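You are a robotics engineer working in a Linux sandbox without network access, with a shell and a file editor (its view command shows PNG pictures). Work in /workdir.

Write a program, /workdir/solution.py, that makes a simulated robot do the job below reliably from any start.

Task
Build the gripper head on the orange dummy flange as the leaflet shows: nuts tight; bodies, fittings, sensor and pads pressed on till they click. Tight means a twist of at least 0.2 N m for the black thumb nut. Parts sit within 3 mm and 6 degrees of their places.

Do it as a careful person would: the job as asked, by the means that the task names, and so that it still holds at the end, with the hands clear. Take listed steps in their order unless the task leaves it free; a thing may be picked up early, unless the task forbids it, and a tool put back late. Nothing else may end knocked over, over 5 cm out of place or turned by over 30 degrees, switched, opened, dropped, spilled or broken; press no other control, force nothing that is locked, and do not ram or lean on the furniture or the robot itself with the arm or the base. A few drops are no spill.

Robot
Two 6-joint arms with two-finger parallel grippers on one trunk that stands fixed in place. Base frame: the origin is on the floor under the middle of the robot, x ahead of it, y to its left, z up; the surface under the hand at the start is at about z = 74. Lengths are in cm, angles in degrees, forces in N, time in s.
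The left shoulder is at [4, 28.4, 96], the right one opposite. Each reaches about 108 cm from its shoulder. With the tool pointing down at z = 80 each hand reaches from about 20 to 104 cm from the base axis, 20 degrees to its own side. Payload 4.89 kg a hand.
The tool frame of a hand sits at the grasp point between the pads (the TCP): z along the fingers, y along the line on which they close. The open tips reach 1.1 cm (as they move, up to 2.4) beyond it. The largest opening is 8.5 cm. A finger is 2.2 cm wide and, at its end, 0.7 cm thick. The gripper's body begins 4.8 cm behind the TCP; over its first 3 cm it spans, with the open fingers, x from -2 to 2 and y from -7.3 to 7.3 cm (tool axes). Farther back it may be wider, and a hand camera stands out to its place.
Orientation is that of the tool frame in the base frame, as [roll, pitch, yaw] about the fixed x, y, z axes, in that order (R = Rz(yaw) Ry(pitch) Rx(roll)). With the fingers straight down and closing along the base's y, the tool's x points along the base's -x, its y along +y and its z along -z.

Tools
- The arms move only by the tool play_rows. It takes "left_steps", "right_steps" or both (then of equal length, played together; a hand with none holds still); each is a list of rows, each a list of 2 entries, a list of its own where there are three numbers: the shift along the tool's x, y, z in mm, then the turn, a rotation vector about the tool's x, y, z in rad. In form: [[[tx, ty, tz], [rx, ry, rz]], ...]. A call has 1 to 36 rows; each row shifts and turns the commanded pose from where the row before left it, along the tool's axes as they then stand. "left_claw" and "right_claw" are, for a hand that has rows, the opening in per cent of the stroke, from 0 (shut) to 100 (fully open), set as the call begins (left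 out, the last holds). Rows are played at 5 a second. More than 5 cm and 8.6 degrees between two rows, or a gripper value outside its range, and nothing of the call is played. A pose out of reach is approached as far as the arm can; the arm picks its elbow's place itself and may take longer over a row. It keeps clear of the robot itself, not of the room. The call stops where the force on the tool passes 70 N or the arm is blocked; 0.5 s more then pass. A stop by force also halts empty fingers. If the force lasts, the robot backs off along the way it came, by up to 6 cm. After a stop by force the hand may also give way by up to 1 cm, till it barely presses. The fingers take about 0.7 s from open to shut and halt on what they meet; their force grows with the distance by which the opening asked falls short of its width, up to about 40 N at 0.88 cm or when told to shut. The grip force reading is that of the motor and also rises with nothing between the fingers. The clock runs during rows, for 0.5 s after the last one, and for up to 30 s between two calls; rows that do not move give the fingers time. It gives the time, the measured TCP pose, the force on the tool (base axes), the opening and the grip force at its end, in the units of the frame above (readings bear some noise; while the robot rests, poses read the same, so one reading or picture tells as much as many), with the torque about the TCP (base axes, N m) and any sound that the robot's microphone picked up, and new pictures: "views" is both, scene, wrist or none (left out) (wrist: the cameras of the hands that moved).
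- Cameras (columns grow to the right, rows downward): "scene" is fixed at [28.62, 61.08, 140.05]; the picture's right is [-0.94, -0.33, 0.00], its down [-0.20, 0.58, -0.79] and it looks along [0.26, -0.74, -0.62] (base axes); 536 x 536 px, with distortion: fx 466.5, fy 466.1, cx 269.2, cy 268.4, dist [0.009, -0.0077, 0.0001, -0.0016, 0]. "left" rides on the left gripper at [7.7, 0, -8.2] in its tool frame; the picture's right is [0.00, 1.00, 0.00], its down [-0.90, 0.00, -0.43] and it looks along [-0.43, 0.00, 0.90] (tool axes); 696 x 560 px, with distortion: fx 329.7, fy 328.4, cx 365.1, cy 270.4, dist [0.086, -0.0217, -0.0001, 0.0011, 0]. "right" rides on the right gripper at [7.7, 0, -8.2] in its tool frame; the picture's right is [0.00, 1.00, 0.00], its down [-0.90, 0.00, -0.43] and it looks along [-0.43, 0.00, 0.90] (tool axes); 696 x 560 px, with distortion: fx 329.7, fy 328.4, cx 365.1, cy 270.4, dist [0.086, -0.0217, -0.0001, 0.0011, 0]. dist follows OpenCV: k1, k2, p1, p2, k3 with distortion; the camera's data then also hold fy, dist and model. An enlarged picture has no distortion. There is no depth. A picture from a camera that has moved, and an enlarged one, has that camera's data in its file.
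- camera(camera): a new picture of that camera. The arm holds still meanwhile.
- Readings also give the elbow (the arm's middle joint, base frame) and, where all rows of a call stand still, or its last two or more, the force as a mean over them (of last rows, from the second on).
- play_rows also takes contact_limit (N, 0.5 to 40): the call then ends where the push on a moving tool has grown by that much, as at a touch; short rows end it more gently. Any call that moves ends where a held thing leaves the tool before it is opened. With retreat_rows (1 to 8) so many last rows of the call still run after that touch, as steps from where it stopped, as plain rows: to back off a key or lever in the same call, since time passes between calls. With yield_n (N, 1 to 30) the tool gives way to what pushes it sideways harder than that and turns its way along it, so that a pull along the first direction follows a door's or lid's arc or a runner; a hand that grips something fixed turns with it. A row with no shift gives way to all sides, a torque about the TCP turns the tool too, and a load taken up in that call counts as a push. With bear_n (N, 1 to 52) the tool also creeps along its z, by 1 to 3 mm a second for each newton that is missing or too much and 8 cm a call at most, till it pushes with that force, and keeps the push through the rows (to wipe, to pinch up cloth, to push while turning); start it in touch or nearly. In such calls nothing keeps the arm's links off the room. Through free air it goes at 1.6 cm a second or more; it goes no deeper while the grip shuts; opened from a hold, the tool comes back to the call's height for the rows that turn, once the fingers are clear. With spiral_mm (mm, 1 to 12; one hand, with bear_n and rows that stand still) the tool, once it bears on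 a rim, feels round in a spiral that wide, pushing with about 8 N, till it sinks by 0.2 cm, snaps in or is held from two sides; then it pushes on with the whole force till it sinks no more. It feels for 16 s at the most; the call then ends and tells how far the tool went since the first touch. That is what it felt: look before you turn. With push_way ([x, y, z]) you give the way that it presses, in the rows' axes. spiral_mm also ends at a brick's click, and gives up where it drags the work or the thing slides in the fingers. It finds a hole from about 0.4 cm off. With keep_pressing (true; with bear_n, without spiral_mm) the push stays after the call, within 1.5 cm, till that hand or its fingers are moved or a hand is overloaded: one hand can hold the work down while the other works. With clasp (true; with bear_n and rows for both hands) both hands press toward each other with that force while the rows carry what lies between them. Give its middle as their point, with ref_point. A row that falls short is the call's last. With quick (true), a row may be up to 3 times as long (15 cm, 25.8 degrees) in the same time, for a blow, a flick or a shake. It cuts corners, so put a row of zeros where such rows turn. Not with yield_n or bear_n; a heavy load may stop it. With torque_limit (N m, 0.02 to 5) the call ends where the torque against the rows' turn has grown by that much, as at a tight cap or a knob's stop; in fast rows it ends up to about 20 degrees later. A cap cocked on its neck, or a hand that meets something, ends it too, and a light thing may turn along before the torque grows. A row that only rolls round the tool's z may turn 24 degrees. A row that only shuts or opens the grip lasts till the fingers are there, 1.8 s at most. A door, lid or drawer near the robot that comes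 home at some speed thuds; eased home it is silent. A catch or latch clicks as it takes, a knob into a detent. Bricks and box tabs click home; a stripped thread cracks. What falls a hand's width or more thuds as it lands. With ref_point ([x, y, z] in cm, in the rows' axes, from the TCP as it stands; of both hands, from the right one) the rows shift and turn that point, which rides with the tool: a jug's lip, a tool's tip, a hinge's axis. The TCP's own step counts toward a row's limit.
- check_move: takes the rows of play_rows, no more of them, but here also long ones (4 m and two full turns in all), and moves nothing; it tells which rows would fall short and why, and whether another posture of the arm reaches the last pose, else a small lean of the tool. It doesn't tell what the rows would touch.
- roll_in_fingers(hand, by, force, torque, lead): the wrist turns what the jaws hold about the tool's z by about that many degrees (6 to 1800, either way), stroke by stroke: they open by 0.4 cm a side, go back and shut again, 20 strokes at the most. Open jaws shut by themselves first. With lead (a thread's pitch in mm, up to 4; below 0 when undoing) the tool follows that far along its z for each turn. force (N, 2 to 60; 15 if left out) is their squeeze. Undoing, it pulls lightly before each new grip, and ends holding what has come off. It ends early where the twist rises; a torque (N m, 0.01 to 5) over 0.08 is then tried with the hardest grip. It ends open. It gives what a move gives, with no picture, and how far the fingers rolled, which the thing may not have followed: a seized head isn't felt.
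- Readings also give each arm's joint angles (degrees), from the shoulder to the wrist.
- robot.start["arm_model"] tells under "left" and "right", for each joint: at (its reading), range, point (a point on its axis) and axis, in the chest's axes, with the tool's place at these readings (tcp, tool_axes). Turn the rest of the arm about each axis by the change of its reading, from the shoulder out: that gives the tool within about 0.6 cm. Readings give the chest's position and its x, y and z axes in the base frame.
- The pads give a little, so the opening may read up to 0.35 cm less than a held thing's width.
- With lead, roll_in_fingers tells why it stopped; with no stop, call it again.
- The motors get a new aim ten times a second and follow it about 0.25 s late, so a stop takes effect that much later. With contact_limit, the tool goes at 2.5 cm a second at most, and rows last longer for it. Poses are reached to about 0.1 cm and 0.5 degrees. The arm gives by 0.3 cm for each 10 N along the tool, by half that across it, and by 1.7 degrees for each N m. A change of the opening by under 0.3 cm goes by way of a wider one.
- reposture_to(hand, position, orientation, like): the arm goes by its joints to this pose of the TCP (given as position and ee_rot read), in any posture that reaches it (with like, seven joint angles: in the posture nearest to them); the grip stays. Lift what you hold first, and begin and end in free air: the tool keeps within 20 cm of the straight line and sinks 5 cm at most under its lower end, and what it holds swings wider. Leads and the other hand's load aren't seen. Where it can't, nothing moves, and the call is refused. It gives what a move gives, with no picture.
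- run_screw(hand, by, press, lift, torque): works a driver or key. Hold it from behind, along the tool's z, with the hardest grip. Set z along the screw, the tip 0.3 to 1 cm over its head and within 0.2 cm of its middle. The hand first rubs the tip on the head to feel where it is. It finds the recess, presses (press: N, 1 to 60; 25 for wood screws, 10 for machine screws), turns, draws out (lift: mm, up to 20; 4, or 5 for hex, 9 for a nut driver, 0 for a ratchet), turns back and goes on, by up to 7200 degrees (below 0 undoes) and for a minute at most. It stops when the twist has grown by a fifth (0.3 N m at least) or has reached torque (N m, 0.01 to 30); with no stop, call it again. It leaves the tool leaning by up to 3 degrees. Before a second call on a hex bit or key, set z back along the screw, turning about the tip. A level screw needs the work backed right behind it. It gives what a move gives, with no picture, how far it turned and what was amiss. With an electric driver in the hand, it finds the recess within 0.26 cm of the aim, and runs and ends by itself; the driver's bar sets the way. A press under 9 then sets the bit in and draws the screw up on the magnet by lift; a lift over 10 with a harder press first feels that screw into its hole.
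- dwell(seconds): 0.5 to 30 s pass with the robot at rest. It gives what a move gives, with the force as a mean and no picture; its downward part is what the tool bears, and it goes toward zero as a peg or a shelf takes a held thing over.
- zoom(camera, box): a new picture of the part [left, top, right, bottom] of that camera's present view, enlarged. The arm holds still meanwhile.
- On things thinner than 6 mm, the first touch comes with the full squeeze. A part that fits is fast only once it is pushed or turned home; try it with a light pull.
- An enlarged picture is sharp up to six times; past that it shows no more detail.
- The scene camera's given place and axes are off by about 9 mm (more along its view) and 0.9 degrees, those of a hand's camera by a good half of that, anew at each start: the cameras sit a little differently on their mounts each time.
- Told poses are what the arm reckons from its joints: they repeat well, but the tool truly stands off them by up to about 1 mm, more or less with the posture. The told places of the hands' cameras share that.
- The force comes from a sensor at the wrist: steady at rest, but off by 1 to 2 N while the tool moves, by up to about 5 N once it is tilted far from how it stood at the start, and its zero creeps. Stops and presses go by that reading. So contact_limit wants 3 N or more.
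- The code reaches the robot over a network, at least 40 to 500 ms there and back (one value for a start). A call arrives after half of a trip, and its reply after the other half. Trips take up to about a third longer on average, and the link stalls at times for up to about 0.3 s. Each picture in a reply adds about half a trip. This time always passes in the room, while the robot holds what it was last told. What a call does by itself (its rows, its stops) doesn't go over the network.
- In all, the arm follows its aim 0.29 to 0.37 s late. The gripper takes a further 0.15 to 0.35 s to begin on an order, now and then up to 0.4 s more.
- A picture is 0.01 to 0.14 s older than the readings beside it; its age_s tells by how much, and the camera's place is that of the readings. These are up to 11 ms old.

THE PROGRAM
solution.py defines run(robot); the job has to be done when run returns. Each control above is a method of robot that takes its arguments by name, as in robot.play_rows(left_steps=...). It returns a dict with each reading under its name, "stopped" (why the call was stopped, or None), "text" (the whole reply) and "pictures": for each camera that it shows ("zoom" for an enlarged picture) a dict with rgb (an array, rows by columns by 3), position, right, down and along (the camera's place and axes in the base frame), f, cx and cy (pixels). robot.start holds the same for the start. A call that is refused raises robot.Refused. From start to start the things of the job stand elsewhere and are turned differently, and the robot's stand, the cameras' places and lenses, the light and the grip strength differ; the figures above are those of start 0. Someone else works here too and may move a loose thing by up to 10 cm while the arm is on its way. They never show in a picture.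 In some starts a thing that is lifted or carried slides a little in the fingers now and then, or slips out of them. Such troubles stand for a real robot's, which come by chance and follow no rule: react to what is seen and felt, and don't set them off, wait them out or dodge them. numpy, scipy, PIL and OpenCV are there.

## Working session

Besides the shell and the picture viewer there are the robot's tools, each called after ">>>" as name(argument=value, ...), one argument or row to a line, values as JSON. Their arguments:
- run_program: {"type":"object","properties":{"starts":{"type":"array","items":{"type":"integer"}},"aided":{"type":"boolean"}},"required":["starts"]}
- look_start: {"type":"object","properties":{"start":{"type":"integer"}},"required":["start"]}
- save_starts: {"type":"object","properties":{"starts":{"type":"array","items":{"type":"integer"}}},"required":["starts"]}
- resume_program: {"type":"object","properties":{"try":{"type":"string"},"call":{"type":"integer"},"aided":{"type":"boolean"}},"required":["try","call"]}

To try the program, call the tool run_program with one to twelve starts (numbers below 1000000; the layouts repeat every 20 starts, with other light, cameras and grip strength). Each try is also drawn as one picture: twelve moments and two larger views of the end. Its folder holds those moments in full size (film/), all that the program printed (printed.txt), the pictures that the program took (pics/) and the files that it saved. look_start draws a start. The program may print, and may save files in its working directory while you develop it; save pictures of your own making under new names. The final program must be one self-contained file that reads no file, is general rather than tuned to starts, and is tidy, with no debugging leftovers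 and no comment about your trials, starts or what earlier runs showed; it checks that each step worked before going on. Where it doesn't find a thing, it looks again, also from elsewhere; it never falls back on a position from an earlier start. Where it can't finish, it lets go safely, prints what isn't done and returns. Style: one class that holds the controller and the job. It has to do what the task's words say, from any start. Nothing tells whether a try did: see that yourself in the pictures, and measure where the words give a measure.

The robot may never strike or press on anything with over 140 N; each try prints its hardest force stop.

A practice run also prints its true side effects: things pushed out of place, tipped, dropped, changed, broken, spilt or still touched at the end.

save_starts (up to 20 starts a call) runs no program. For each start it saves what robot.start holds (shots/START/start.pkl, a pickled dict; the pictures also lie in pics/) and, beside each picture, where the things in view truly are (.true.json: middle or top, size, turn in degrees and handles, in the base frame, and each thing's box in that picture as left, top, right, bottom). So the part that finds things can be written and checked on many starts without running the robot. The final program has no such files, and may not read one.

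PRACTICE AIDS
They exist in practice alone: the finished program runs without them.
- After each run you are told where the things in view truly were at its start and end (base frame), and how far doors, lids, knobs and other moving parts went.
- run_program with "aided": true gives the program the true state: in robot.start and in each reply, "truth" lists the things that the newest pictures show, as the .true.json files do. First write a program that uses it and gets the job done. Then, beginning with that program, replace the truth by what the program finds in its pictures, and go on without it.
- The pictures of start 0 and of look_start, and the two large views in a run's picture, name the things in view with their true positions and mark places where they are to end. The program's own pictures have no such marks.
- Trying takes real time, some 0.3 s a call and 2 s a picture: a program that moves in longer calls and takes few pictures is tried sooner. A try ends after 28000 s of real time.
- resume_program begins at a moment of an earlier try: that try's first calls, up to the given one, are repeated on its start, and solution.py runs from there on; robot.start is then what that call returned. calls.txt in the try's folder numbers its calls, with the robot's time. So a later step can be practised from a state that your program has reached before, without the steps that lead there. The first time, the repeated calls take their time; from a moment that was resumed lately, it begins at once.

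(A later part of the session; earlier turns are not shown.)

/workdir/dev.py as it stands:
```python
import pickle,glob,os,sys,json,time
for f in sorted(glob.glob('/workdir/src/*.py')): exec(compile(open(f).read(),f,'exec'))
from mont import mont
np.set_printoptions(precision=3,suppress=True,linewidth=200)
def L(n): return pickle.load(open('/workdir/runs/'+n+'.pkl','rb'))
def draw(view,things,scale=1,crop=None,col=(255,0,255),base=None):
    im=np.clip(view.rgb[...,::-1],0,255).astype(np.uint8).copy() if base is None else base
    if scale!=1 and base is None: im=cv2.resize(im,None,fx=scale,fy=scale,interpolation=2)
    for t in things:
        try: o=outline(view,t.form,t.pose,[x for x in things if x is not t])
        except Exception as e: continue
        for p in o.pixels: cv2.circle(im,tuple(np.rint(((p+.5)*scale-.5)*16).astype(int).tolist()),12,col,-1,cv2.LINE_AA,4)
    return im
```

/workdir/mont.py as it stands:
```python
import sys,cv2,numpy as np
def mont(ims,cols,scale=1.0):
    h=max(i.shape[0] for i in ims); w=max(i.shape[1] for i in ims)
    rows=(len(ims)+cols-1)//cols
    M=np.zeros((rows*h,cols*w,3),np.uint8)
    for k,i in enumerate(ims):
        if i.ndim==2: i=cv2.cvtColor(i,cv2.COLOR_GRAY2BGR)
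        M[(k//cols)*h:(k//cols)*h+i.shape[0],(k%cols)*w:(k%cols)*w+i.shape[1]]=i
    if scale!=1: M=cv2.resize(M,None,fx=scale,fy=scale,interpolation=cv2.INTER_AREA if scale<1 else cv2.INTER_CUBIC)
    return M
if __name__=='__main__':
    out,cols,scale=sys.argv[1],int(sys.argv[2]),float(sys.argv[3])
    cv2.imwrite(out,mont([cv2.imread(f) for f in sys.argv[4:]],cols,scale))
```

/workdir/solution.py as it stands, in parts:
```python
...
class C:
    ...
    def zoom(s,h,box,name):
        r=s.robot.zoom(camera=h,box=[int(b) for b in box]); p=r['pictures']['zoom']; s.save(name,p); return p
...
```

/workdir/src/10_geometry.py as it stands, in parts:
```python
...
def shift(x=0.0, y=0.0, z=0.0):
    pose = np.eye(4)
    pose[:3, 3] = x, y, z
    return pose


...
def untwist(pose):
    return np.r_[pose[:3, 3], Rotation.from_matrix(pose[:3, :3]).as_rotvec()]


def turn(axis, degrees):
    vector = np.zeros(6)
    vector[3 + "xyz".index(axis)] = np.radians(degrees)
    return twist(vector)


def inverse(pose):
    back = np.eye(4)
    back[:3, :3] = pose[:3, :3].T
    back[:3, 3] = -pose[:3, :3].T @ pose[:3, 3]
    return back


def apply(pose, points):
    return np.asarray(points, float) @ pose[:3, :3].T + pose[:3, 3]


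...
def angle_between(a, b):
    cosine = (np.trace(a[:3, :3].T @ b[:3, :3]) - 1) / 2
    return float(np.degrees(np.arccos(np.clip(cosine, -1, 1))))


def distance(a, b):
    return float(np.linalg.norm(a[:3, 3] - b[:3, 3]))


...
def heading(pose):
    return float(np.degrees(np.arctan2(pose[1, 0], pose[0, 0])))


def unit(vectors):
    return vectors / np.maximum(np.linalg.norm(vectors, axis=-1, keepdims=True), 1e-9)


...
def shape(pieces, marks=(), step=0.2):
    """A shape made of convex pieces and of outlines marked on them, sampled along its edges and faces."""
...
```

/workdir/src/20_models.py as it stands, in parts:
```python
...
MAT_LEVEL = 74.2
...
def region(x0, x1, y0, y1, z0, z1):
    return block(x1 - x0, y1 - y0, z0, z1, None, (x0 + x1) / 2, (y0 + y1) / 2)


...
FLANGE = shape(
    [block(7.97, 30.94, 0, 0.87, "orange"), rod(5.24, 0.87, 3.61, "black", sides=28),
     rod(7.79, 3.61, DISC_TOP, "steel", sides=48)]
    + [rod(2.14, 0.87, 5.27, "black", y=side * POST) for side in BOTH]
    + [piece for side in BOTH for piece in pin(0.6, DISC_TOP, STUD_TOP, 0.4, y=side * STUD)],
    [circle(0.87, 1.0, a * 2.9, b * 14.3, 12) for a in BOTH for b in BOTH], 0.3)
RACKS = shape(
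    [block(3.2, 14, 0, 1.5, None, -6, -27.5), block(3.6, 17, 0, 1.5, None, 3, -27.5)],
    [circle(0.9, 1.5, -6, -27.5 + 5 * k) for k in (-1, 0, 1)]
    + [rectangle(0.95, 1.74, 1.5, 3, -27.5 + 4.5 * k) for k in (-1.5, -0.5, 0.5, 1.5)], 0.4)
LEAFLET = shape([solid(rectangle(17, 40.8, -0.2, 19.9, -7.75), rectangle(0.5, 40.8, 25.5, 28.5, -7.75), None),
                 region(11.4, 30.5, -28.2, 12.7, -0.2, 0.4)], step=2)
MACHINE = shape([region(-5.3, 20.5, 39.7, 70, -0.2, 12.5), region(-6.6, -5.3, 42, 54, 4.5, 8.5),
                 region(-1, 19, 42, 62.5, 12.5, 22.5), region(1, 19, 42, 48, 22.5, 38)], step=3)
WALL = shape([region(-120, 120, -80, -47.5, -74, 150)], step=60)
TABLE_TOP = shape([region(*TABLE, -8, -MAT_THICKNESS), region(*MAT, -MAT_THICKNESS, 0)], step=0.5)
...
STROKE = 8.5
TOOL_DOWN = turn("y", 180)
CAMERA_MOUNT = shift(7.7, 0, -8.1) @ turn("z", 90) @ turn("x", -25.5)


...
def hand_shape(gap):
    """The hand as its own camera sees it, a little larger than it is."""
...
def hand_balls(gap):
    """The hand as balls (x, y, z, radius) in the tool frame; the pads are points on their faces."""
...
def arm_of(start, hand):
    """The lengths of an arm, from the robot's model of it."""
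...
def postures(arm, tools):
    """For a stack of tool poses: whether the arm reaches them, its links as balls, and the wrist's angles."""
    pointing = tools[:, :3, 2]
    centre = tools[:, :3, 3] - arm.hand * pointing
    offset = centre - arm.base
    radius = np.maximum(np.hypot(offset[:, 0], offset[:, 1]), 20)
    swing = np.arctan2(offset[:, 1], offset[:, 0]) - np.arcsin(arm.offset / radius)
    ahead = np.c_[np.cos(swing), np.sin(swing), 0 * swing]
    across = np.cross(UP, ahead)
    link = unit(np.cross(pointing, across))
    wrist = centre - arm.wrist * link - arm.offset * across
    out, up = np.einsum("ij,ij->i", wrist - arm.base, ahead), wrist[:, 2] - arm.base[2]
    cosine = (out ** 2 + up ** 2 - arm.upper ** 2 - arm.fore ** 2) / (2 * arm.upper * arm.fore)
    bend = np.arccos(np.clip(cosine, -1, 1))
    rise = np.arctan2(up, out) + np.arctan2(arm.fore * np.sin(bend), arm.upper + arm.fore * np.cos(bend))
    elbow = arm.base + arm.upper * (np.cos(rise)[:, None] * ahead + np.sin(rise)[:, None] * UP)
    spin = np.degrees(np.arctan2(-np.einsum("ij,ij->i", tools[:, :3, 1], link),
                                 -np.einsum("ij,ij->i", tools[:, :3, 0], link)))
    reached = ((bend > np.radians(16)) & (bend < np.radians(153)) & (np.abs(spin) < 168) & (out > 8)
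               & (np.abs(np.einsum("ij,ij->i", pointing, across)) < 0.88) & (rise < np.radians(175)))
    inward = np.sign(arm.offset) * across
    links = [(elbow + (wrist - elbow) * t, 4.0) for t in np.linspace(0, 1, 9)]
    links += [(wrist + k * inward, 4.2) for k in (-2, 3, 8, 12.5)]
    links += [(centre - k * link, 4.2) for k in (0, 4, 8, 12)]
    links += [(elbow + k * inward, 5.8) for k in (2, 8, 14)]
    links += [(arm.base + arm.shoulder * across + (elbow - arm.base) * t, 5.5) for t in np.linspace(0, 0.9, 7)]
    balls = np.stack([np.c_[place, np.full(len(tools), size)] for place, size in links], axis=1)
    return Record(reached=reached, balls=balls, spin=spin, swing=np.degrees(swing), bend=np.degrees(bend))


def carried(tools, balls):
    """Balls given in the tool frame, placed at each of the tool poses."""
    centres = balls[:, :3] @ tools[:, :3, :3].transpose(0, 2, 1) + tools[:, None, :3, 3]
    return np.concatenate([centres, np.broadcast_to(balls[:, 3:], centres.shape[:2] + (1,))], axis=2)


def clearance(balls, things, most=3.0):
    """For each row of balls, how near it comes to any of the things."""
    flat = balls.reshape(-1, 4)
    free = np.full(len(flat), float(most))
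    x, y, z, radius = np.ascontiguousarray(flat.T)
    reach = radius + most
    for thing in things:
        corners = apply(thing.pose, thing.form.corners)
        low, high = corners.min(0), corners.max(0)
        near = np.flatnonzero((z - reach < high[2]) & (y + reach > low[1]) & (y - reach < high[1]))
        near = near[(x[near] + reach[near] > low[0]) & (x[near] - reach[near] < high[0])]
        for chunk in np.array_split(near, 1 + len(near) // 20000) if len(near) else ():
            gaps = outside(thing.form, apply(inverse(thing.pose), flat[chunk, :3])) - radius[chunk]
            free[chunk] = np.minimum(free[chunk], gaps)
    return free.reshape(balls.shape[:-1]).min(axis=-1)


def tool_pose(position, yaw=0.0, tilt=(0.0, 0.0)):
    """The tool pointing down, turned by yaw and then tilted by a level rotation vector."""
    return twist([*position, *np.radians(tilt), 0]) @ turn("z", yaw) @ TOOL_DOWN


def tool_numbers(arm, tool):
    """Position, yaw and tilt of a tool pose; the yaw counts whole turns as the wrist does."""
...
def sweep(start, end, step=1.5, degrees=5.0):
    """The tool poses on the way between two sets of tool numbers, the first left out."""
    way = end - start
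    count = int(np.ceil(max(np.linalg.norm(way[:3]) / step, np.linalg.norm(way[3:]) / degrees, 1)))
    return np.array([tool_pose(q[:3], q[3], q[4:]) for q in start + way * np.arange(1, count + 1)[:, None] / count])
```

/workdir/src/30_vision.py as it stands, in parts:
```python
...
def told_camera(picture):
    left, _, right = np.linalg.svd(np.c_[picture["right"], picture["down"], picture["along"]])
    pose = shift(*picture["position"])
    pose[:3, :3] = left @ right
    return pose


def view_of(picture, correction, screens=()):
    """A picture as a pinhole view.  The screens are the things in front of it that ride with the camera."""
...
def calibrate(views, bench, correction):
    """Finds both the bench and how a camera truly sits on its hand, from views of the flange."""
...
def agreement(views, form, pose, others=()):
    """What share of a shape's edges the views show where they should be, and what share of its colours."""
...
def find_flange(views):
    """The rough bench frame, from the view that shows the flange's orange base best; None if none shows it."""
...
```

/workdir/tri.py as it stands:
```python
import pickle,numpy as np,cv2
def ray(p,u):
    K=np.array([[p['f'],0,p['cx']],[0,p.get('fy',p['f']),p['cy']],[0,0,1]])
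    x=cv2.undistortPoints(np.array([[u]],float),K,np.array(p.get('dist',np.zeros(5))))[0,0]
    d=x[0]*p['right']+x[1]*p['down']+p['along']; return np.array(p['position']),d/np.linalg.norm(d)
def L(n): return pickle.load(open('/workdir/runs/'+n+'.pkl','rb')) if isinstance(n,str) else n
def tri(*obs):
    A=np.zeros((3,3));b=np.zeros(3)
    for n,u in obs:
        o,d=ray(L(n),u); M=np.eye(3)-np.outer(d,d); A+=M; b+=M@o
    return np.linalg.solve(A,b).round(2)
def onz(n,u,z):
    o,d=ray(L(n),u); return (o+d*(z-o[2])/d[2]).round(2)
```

View /workdir/v/a.png

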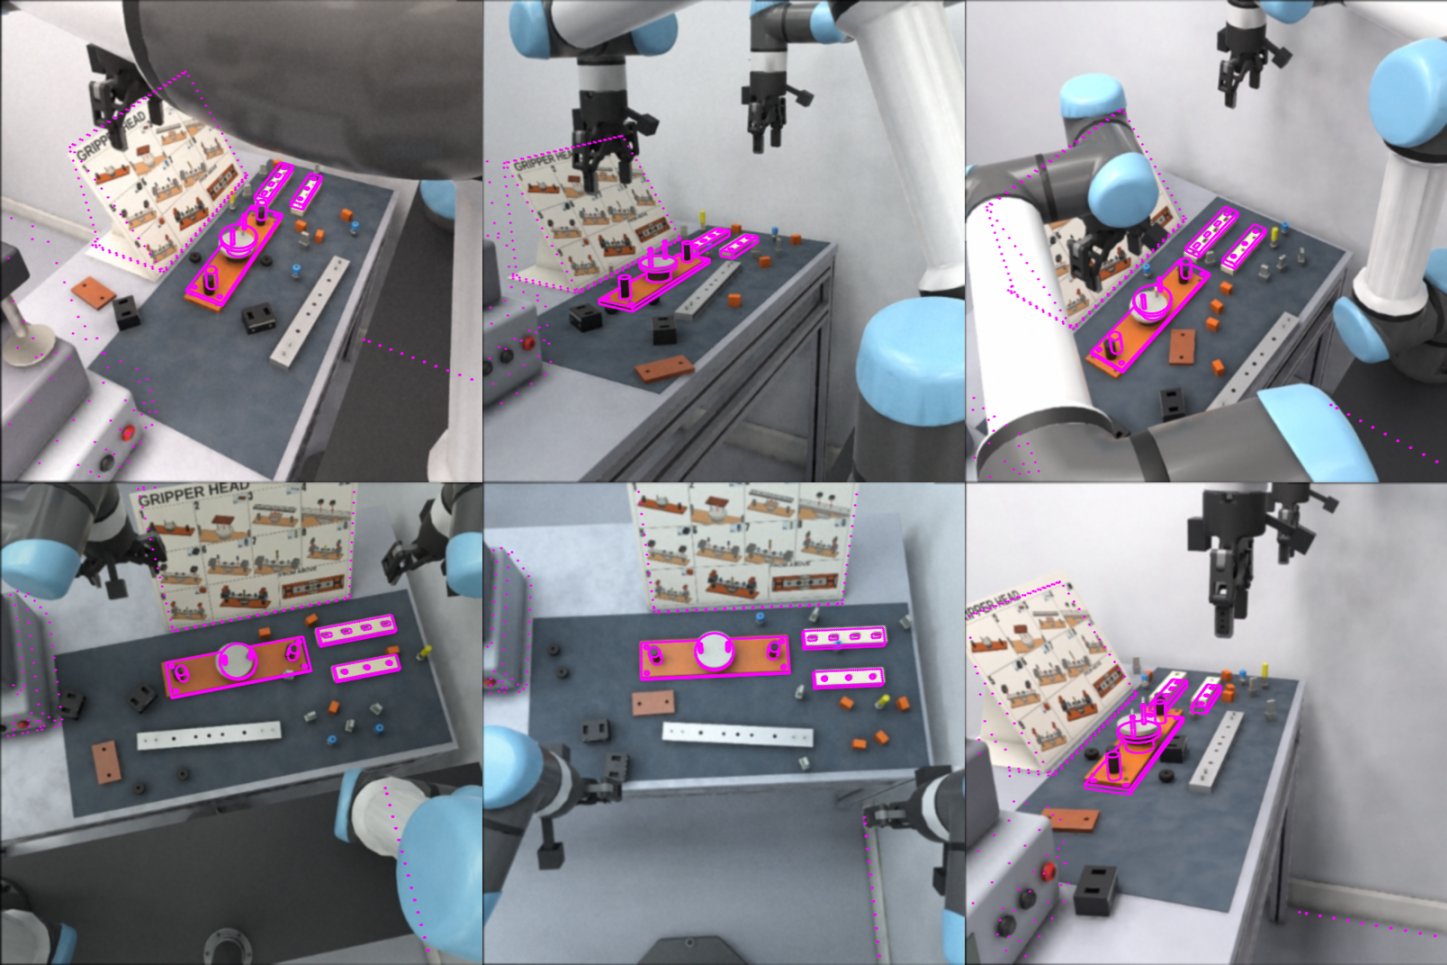

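```bash
cd /workdir; python3 - <<'E'
from tri import *
for s,pts in ((14,[(5,690),(370,620)]),(16,[(250,440),(330,440)])):
    sc=pickle.load(open(f'/workdir/shots/{s}/start.pkl','rb'))['pictures']['scene']
    if s==14:
        for z in (70,75,80): print(z,[onz(sc,u,z) for u in ((5/.9,(855-482)/.9),(330/.9,(792-482)/.9))])
sc=pickle.load(open(f'/workdir/shots/1/start.pkl','rb'))['pictures']['scene']
for z in (70,75,80): print(z,[onz(sc,u,z) for u in ((369,535),(535,333))])
E
sed -i 's/-80, -47.5, -74, 150/-80, -48, -74, 150/' src/20_models.py
python3 - <<'E'
import re
p='/workdir/src/20_models.py'; s=open(p).read()
s=s.replace('CAMERA_MOUNT = shift(7.7, 0, -8.1) @ turn("z", 90) @ turn("x", -25.5)\n','CAMERA_MOUNT = shift(7.67, 0, -8.1) @ turn("z", 90) @ turn("x", -25.5)\nSTAND = shape([region(-30, 17, -56, 56, 0, 80)], step=60)\n')
s=s.replace("for t in np.linspace(0, 0.9, 7)]\n","for t in np.linspace(0, 0.9, 7)]\n    links += [(arm.base + 0 * elbow + k * UP, 6.5) for k in (-12, -6, 1)]\n")
open(p,'w').write(s)
E
cat > src/50_motion.py <<'E'


# -------------------------------------------------------------------------------------------- the job

HANDS = ("left", "right")
STILL = [[0, 0, 0], [0, 0, 0]]


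class GripperHeadJob:
    """Holds the robot, what is known of the bench, and the steps of the job."""

    def __init__(self, robot):
        self.robot = robot
        self.reply = robot.start
        self.arms = {hand: arm_of(robot.start, hand) for hand in HANDS}
        self.corrections = {hand: np.eye(4) for hand in HANDS}
        self.rests = {}
        self.bench = None
        self.loose = []
        self.mounted = []
        self.load = None
        self.hand = None

    # ---- the robot

    def call(self, name, **arguments):
        self.reply = getattr(self.robot, name)(**arguments)
        return self.reply

    def tool(self, hand=None):
        hand = hand or self.hand
        pose = shift(*self.reply[f"{hand}_position"])
        pose[:3, :3] = Rotation.from_euler("xyz", self.reply[f"{hand}_ee_rot"], degrees=True).as_matrix()
        return pose

    def gap(self, hand=None):
        return float(np.clip(self.reply[f"{hand or self.hand}_finger_gap"], 0, STROKE))

    def play(self, rows, gap=None, **options):
        options[f"{self.hand}_steps"] = rows
        if gap is not None:
            options[f"{self.hand}_claw"] = float(np.clip(100 * gap / STROKE, 0, 100))
        return self.call("play_rows", **options)

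    def follow(self, poses, gap=None, settle=0, **options):
        """Leads the tool through the poses, one a row.  Tells whether it got to the last."""
        poses = list(poses) + [poses[-1]] * settle
        for first in range(0, len(poses), 36):
            chain = [self.tool()] + poses[first:first + 36]
            steps = [untwist(inverse(a) @ b) for a, b in zip(chain, chain[1:])]
            reply = self.play([[(10 * step[:3]).tolist(), step[3:].tolist()] for step in steps], gap, **options)
            if reply["stopped"] or distance(self.tool(), chain[-1]) > 0.6 or angle_between(self.tool(), chain[-1]) > 1.5:
                return False
        return True

    def glide(self, goal, step=1.5, **options):
        """A straight move."""
        arm = self.arms[self.hand]
        start, end = tool_numbers(arm, self.tool()), tool_numbers(arm, goal)
        end[3] = start[3] + (end[3] - start[3] + 180) % 360 - 180
        return self.follow(sweep(start, end, step), **options)

    def look(self, point=None, radius=None):
        """A view from the working hand's camera, enlarged round a point if one is given."""
        if point is None:
            picture = self.robot.camera(camera=self.hand)["pictures"][self.hand]
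        else:
            lens = self.robot.start["pictures"][self.hand]
            size = np.array(lens["rgb"].shape[1::-1])
            local = apply(inverse(self.tool() @ CAMERA_MOUNT @ self.corrections[self.hand]), point)
            depth = max(local[2], 3.0)
            half = np.clip(lens["f"] * radius / depth, 60, size / 2)
            middle = np.clip(lens["f"] * local[:2] / depth + [lens["cx"], lens["cy"]], half, size - half)
            box = np.rint(np.r_[middle - half, middle + half]).astype(int).tolist()
            picture = self.robot.zoom(camera=self.hand, box=box)["pictures"]["zoom"]
        return self.hand_view(self.hand, picture)

    def hand_view(self, hand, picture):
        tool = told_camera(picture) @ inverse(CAMERA_MOUNT)
        view = view_of(picture, self.corrections[hand], [Record(form=hand_shape(self.gap(hand)), pose=tool)])
        view.tool = tool
        return view

    # ---- keeping clear

    def on_bench(self, *forms):
        return [Record(form=form, pose=self.bench) for form in forms] if self.bench is not None else []

    def things(self, *left_out):
        """All that stands on the bench."""
        parts = [part for part in self.loose + self.mounted if not any(part is other for other in left_out)]
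        return self.on_bench(FLANGE, RACKS, LEAFLET, MACHINE) + parts

    def arm_room(self, hand, tools, idle=None):
        """For each tool pose, how far the arm's links stay from everything; below zero if it is out of reach."""
        posture = postures(self.arms[hand], tools)
        room = clearance(posture.balls[:, :-3], self.on_bench(WALL, MACHINE, LEAFLET, TABLE_TOP), 6) - 0.6
        room = np.minimum(room, posture.balls[:, :17, 2].min(axis=1) - MAT_LEVEL - 12)
        body = carried(tools, hand_balls(STROKE)[-7:])
        room = np.minimum(room, balls_apart(body, posture.balls[:, -10:]) - 2)
        other = HANDS[hand == "left"]
        idle = self.rests.get(other) if idle is None else idle
        if idle is not None:
            theirs = np.concatenate([postures(self.arms[other], idle[None]).balls,
                                     carried(idle[None], np.r_[hand_balls(STROKE)[-7:], [[0, 0, -4, 7]]])], axis=1)
            room = np.minimum(room, balls_apart(np.concatenate([body, posture.balls[:, :17]], axis=1), theirs) - 3)
        return np.where(posture.reached, room, -9.0)

    def room(self, hand, tools, gap, things, load=None, idle=None):
        """For each tool pose, how far arm, hand and load stay from the things and the furniture."""
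        balls = hand_balls(gap)
        if load is not None:
            points = apply(load.grip, load.form.cloud)
            balls = np.vstack([balls, np.c_[points, np.zeros(len(points))][::1 + len(points) // 300]])
        fixed = self.on_bench(WALL, TABLE_TOP) + [Record(form=STAND, pose=np.eye(4))]
        wrist = postures(self.arms[hand], tools).balls[:, 6:17]
        balls = np.concatenate([carried(tools, balls), wrist], axis=1)
        return np.minimum(clearance(balls, things + fixed), self.arm_room(hand, tools, idle) + 1)

    def route(self, goal, gap):
        """Tool poses that lead to the goal clear of everything, by way of higher places if need be."""
        arm, things, idle = self.arms[self.hand], self.things(), self.tool(HANDS[self.hand == "left"])

        def room(tools):
            return self.room(self.hand, tools, gap, things, self.load, idle)

        def is_free(a, b):
            if (a, b) not in legs:
                tools = sweep(stops[a], stops[b], 1.2, 4)
                wanted = np.full(len(tools), 2.0)
                for pose, tight in zip(ends, tightness):
                    way = np.linalg.norm(tools[:, :3, 3] - pose[:3, 3], axis=1)
                    wanted = np.minimum(wanted, tight - 0.15 + 0.04 * np.maximum(way - 12, 0))
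                legs[a, b] = postures(arm, tools[2:]).reached.all() and bool((room(tools) >= wanted).all())
            return legs[a, b]

        ends, legs = np.array([self.tool(), goal]), {}
        tightness = room(ends)
        start, end = (tool_numbers(arm, pose) for pose in ends)
        stops, firsts, lasts = [start, end], [0], [1]
        for numbers, chosen in ((start, firsts), (end, lasts)):
            inward = unit((arm.base - numbers[:3]) * [1, 1, 0] - [0, arm.base[1], 0])
            for height, back, level in itertools.product((88, 93, 99, 106, 118), (0, 4, 12, 25), (1, 0)):
                if height > numbers[2] - 6 and (level or back):
                    chosen.append(len(stops))
                    stops.append(np.r_[(numbers[:3] + back * inward)[:2], height, numbers[3], level * numbers[4:]])
        weights = np.array([1, 1, 1, 0.2, 0.3, 0.3])
        ways = [list(dict.fromkeys([0, a, b, 1])) for a in firsts for b in lasts]
        ways.sort(key=lambda way: np.linalg.norm(np.diff([stops[k] for k in way], axis=0) * weights, axis=1).sum())
        for way in ways:
            pairs = list(zip(way, way[1:]))
            if all(is_free(*pair) for pair in pairs[::2] + pairs[1::2]):
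                pace = 2.5 if self.load else 3.5
                return np.concatenate([sweep(stops[a], stops[b], pace, 7) for a, b in pairs])
        return None

    def travel(self, goal, gap=None, settle=1):
        poses = self.route(goal, max(self.gap(), gap or 0))
        return poses is not None and self.follow(poses, gap, settle)

    def choose_rests(self):
        """Where each arm waits while the other works."""
        for hand, side in zip(HANDS, (1, -1)):
            places = itertools.product((108, 116, 124), (32, 26, 20), (36, 42))
            tools = np.array([tool_pose([x, side * y, z]) for z, y, x in places])
            self.rests[hand] = tools[np.argmax(np.minimum(self.room(hand, tools, STROKE, self.things()), 2.5))]

    def use(self, hand):
        """Makes a hand the working one, after sending the other to its rest."""
        if hand != self.hand:
            self.hand = HANDS[hand == "left"]
            if distance(self.tool(), self.rests[self.hand]) > 2:
                self.travel(self.rests[self.hand], settle=0)
            self.hand = hand

    def viewpoints(self, hand, point, away, yaw=None, tilt=(0, 0)):
        """Free tool poses from which the camera sees a point past the fingers, each with its cost, best first."""
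        arm = self.arms[hand]
        if yaw is None:
            yaw = 0.5 * np.degrees(np.arctan2(point[1] - arm.base[1], point[0] - arm.base[0]))
        aim = shift(*(-CAMERA_MOUNT[:3, 3] - away * unit(np.array([-0.16, 0, 1]))))
        leans = (0, -12, 12, -24, 24, -38, 38)
        options = np.array(list(itertools.product((0, -30, 30, -70, 70), leans, leans)), float)
        tools = np.array([tool_pose(point, yaw + option[0], option[1:] + tilt) @ aim for option in options])
        costs = np.linalg.norm(options * [0.3, 1, 1], axis=1)
        order = [k for k in np.argsort(costs)[self.arm_room(hand, tools)[np.argsort(costs)] > 1][:30]]
        free = self.room(hand, tools[order], STROKE, self.things()) > 1.9 if order else []
        return [(costs[k], tools[k]) for k, fine in zip(order, free) if fine]

    def look_at(self, point, away, radius, hands=HANDS, **bearing):
        """Takes the handiest camera to where it sees a point well.  Returns the view, or None."""
        options = [(cost + 8 * (hand != self.hand), hand, tool) for hand in hands
                   for cost, tool in self.viewpoints(hand, point, away, **bearing)[:3]]
        for _, hand, tool in sorted(options, key=lambda option: option[0]):
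            self.use(hand)
            if self.travel(tool, STROKE, settle=2):
                return self.look(point, radius)
        return None

    # ---- finding things

    def find_bench(self):
        """Finds the flange in the first pictures, or else while the hands look about."""
        pictures = self.robot.start["pictures"]
        self.bench = find_flange([view_of(pictures["scene"], np.eye(4))]
                                 + [self.hand_view(hand, pictures[hand]) for hand in HANDS])
        for x, (self.hand, side) in itertools.product((55, 42, 68), zip(HANDS, (1, -1))):
            if self.bench is None and self.travel(tool_pose([x, 22 * side - 8, 114])):
                scene = view_of(self.robot.camera(camera="scene")["pictures"]["scene"], np.eye(4))
                self.bench = find_flange([self.look(), scene])
        self.hand = None
        return self.bench is not None

    def calibrate_camera(self, hand):
        """Looks at the flange from several sides to learn how the hand's camera sits."""
        views = []
        for yaw, tilt in ((-75, (0, 0)), (0, (0, -28)), (0, (0, 8)), (75, (0, 0))):
            view = self.look_at(apply(self.bench, [0, 0, 3]), 28, 15, [hand], yaw=yaw, tilt=tilt)
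            views += [view] if view else []
        self.bench, self.corrections[hand] = calibrate(views, self.bench, self.corrections[hand])
        return views
E
python3 - <<'E'
p='/workdir/src/20_models.py'; s=open(p).read()
s=s.replace('''def clearance(balls''','''def balls_apart(some, others):
    """For each row, the least gap between two sets of balls."""
    centres = np.linalg.norm(some[:, :, None, :3] - others[:, None, :, :3], axis=3)
    return (centres - some[:, :, None, 3] - others[:, None, :, 3]).min(axis=(1, 2))


def clearance(balls''')
open(p,'w').write(s)
E
cat > x_survey.py <<'E'


def run(robot):
    import pickle,time
    job=GripperHeadJob(robot); log=[]
    hv=job.hand_view
    def hand_view(hand,picture):
        p=dict(picture); p['rgb']=cv2.imencode('.png',picture['rgb'])[1]
        log.append(dict(hand=hand,pic=p,gap=job.gap(hand),tag=job.tag,tool=job.tool(hand))); return hv(hand,picture)
    job.tag='start'; job.hand_view=hand_view
    job.find_bench(); job.choose_rests()
    for hand,spots in (('right',[(0,-16),(0,-33),(18,-35),(-17,-33),(-17,-16),(-17,1),(0,1)]),('left',[(0,18),(18,24),(0,33),(-17,35),(-17,18)])):
        job.tag='cal'; V=job.calibrate_camera(hand)
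        print(hand,len(V),job.bench[:3,3].round(3),round(heading(job.bench),2),untwist(job.corrections[hand]).round(3),round(agreement(V,FLANGE,job.bench).edges,2))
        job.tag='survey'
        for x,y in spots:
            v=job.look_at(apply(job.bench,[x,y,1]),33,17.5)
            if v is None: print('no view',x,y,job.reply['text'])
    print('cpu',time.process_time())
    pickle.dump(log,open('log.pk','wb'))
E
cat src/*.py x_survey.py > solution.py
```

```text
70 [array([16.38, 43.67, 70.  ]), array([ 15.9 , -26.81,  70.  ])]
75 [array([16.15, 41.37, 75.  ]), array([ 15.69, -25.87,  75.  ])]
80 [array([15.91, 39.08, 80.  ]), array([ 15.48, -24.94,  80.  ])]
70 [array([16.34, -2.54, 70.  ]), array([ 17.  , -53.45,  70.  ])]
75 [array([16.3 , -1.34, 75.  ]), array([ 16.93, -49.52,  75.  ])]
80 [array([16.26, -0.13, 80.  ]), array([ 16.85, -45.59,  80.  ])]
```

>>> run_program(
  starts=[22,31],
)

```text
start 22: the program ran to its end; ended at 77 s after 42 calls; force stops 0; side effects: none; picture: runs/006_start22/film.png
truly, at the start (base frame, cm): brown adapter plate middle [68.2, 10.2, 74.4], turned 169.0 degrees; gripper beam middle [27.1, -5.8, 75.3], turned -94.0 degrees; steel jaw middle [35.1, -21.5, 76.5], turned 171.0 degrees; steel jaw middle [55.2, -43.7, 76.5], turned 17.0 degrees; steel jaw middle [42.3, -50.7, 76.5], turned -87.0 degrees; steel jaw middle [54.7, -32.7, 76.5], turned 44.0 degrees; black thumb nut middle [40.5, -13.2, 74.9], turned 46.0 degrees; black gripper body middle [58.2, 12.1, 75.7], turned -132.0 degrees; blue air fitting middle [26.3, -30.7, 76.1], turned -147.0 degrees; orange finger pad middle [53.8, -50.4, 75.3], turned 47.0 degrees; orange finger pad middle [32.9, -25.8, 75.3], turned -83.0 degrees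; black thumb nut middle [54.8, -7.2, 74.9], turned -127.0 degrees; black gripper body middle [35.3, 2.2, 75.7], turned -45.0 degrees; blue air fitting middle [33.2, -11.6, 76.1], turned -171.0 degrees; orange finger pad middle [29.6, -36.4, 75.3], turned 161.0 degrees; orange finger pad middle [38.0, -27.4, 75.3], turned -13.0 degrees
truly, at the end (base frame, cm): brown adapter plate middle [68.2, 10.2, 74.4], turned 169.0 degrees; gripper beam middle [27.1, -5.8, 75.3], turned -94.0 degrees; steel jaw middle [35.1, -21.5, 76.5], turned 171.0 degrees; steel jaw middle [55.2, -43.7, 76.5], turned 17.0 degrees; steel jaw middle [42.3, -50.7, 76.5], turned -87.0 degrees; steel jaw middle [54.7, -32.7, 76.5], turned 44.0 degrees; black thumb nut middle [40.5, -13.2, 74.9], turned 46.0 degrees; black gripper body middle [58.2, 12.1, 75.7], turned -132.0 degrees; blue air fitting middle [26.3, -30.7, 76.1], turned -147.0 degrees; orange finger pad middle [53.8, -50.4, 75.3], turned 47.0 degrees; orange finger pad middle [32.9, -25.8, 75.3], turned -83.0 degrees; black thumb nut middle [54.8, -7.2, 74.9], turned -127.0 degrees; black gripper body middle [35.3, 2.2, 75.7], turned -45.0 degrees; blue air fitting middle [33.2, -11.6, 76.1], turned -171.0 degrees; orange finger pad middle [29.6, -36.4, 75.3], turned 161.0 degrees; orange finger pad middle [38.0, -27.4, 75.3], turned -13.0 degrees
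right 4 [ 46.919 -11.98   74.195] -0.19 [-0.266  0.155  0.592 -0.007  0.006 -0.003] 0.93
left 4 [ 47.015 -12.002  74.221] -0.4 [ 0.266  0.334 -0.168  0.011 -0.005 -0.   ] 0.92
cpu 3.464316662

start 31: the program ran to its end; ended at 76 s after 42 calls; force stops 0; side effects: none; picture: runs/006_start31/film.png
truly, at the start (base frame, cm): brown adapter plate middle [72.3, 22.5, 74.6], turned -151.0 degrees; gripper beam middle [72.0, -11.4, 75.3], turned -90.0 degrees; steel jaw middle [92.0, -14.9, 76.5], turned -146.0 degrees; steel jaw middle [67.1, -28.7, 76.5], turned 172.0 degrees; steel jaw middle [69.1, -46.5, 76.5], turned -87.0 degrees; steel jaw middle [95.5, -25.0, 76.5], turned 79.0 degrees; black thumb nut middle [66.2, -12.8, 74.9], turned -1.0 degrees; black gripper body middle [78.2, 6.4, 75.7], turned 10.0 degrees; blue air fitting middle [79.2, -22.1, 76.1], turned -9.0 degrees; orange finger pad middle [73.2, -33.5, 75.3], turned -144.0 degrees; orange finger pad middle [85.4, -46.0, 75.3], turned -90.0 degrees; black thumb nut middle [94.4, 17.6, 74.9], turned -5.0 degrees; black gripper body middle [86.9, 10.3, 75.7], turned -142.0 degrees; blue air fitting middle [94.5, -51.1, 76.1], turned 6.0 degrees; orange finger pad middle [76.5, -26.3, 75.3], turned -106.0 degrees; orange finger pad middle [94.8, -34.4, 75.3], turned 145.0 degrees
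truly, at the end (base frame, cm): brown adapter plate middle [72.3, 22.5, 74.6], turned -151.0 degrees; gripper beam middle [72.0, -11.4, 75.3], turned -90.0 degrees; steel jaw middle [92.0, -14.9, 76.5], turned -146.0 degrees; steel jaw middle [67.1, -28.7, 76.5], turned 172.0 degrees; steel jaw middle [69.1, -46.5, 76.5], turned -87.0 degrees; steel jaw middle [95.5, -25.0, 76.5], turned 79.0 degrees; black thumb nut middle [66.2, -12.8, 74.9], turned -1.0 degrees; black gripper body middle [78.2, 6.4, 75.7], turned 10.0 degrees; blue air fitting middle [79.2, -22.1, 76.1], turned -9.0 degrees; orange finger pad middle [73.2, -33.5, 75.3], turned -144.0 degrees; orange finger pad middle [85.4, -46.0, 75.3], turned -90.0 degrees; black thumb nut middle [94.4, 17.6, 74.9], turned -5.0 degrees; black gripper body middle [86.9, 10.3, 75.7], turned -142.0 degrees; blue air fitting middle [94.5, -51.1, 76.1], turned 6.0 degrees; orange finger pad middle [76.5, -26.3, 75.3], turned -106.0 degrees; orange finger pad middle [94.8, -34.4, 75.3], turned 145.0 degrees
right 4 [ 87.052 -11.862  74.328] 0.18 [-0.135 -0.094  0.146 -0.002 -0.002 -0.011] 0.92
left 4 [ 86.935 -11.927  74.135] -0.21 [ 0.066  0.314  0.063  0.002 -0.008  0.   ] 0.92
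cpu 3.588752585
```

```bash
df -h /workdir
```

```text
Filesystem      Size  Used Avail Use% Mounted on
/dev/vda        252G  1.7G   80G   3% /
```

```bash
cd /workdir; cat >> dev.py <<'E'
def load_log(d):
    log=pickle.load(open(f'{d}/log.pk','rb'))
    for e in log: e['pic']['rgb']=cv2.imdecode(e['pic']['rgb'],1)
    return log
def mkview(e,corr=np.eye(4)):
    tool=told_camera(e['pic'])@inverse(CAMERA_MOUNT)
    v=view_of(e['pic'],corr,[Record(form=hand_shape(e['gap']),pose=tool)]); v.tool=tool; v.hand=e['hand']; v.tag=e['tag']; return v
E
python3 - <<'E'
from dev import *
log=load_log('runs/006_start22')
cv2.imwrite('v/a.png',mont([e['pic']['rgb'][...,::-1] for e in log[2:]],5,.42))
for d in ('006_start22','006_start31'):
  log=load_log('runs/'+d)
  for h in HANDS:
    E=np.array([untwist(inverse(e['tool'])@told_camera(e['pic'])@inverse(CAMERA_MOUNT))*[1,1,1,57,57,57] for e in log if e['hand']==h]); print(h,E.mean(0),E.std(0))
E
```

```text
left [ 0.061 -0.038  0.03   0.031  0.088  0.093] [0.028 0.031 0.016 0.065 0.034 0.032]
right [0.057 0.027 0.002 0.023 0.096 0.103] [0.022 0.027 0.013 0.048 0.039 0.032]
left [ 0.038  0.032  0.02  -0.062  0.075  0.041] [0.037 0.028 0.012 0.042 0.049 0.035]
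right [-0.01   0.04  -0.005 -0.079  0.049  0.033] [0.02  0.031 0.02  0.05  0.06  0.027]
```

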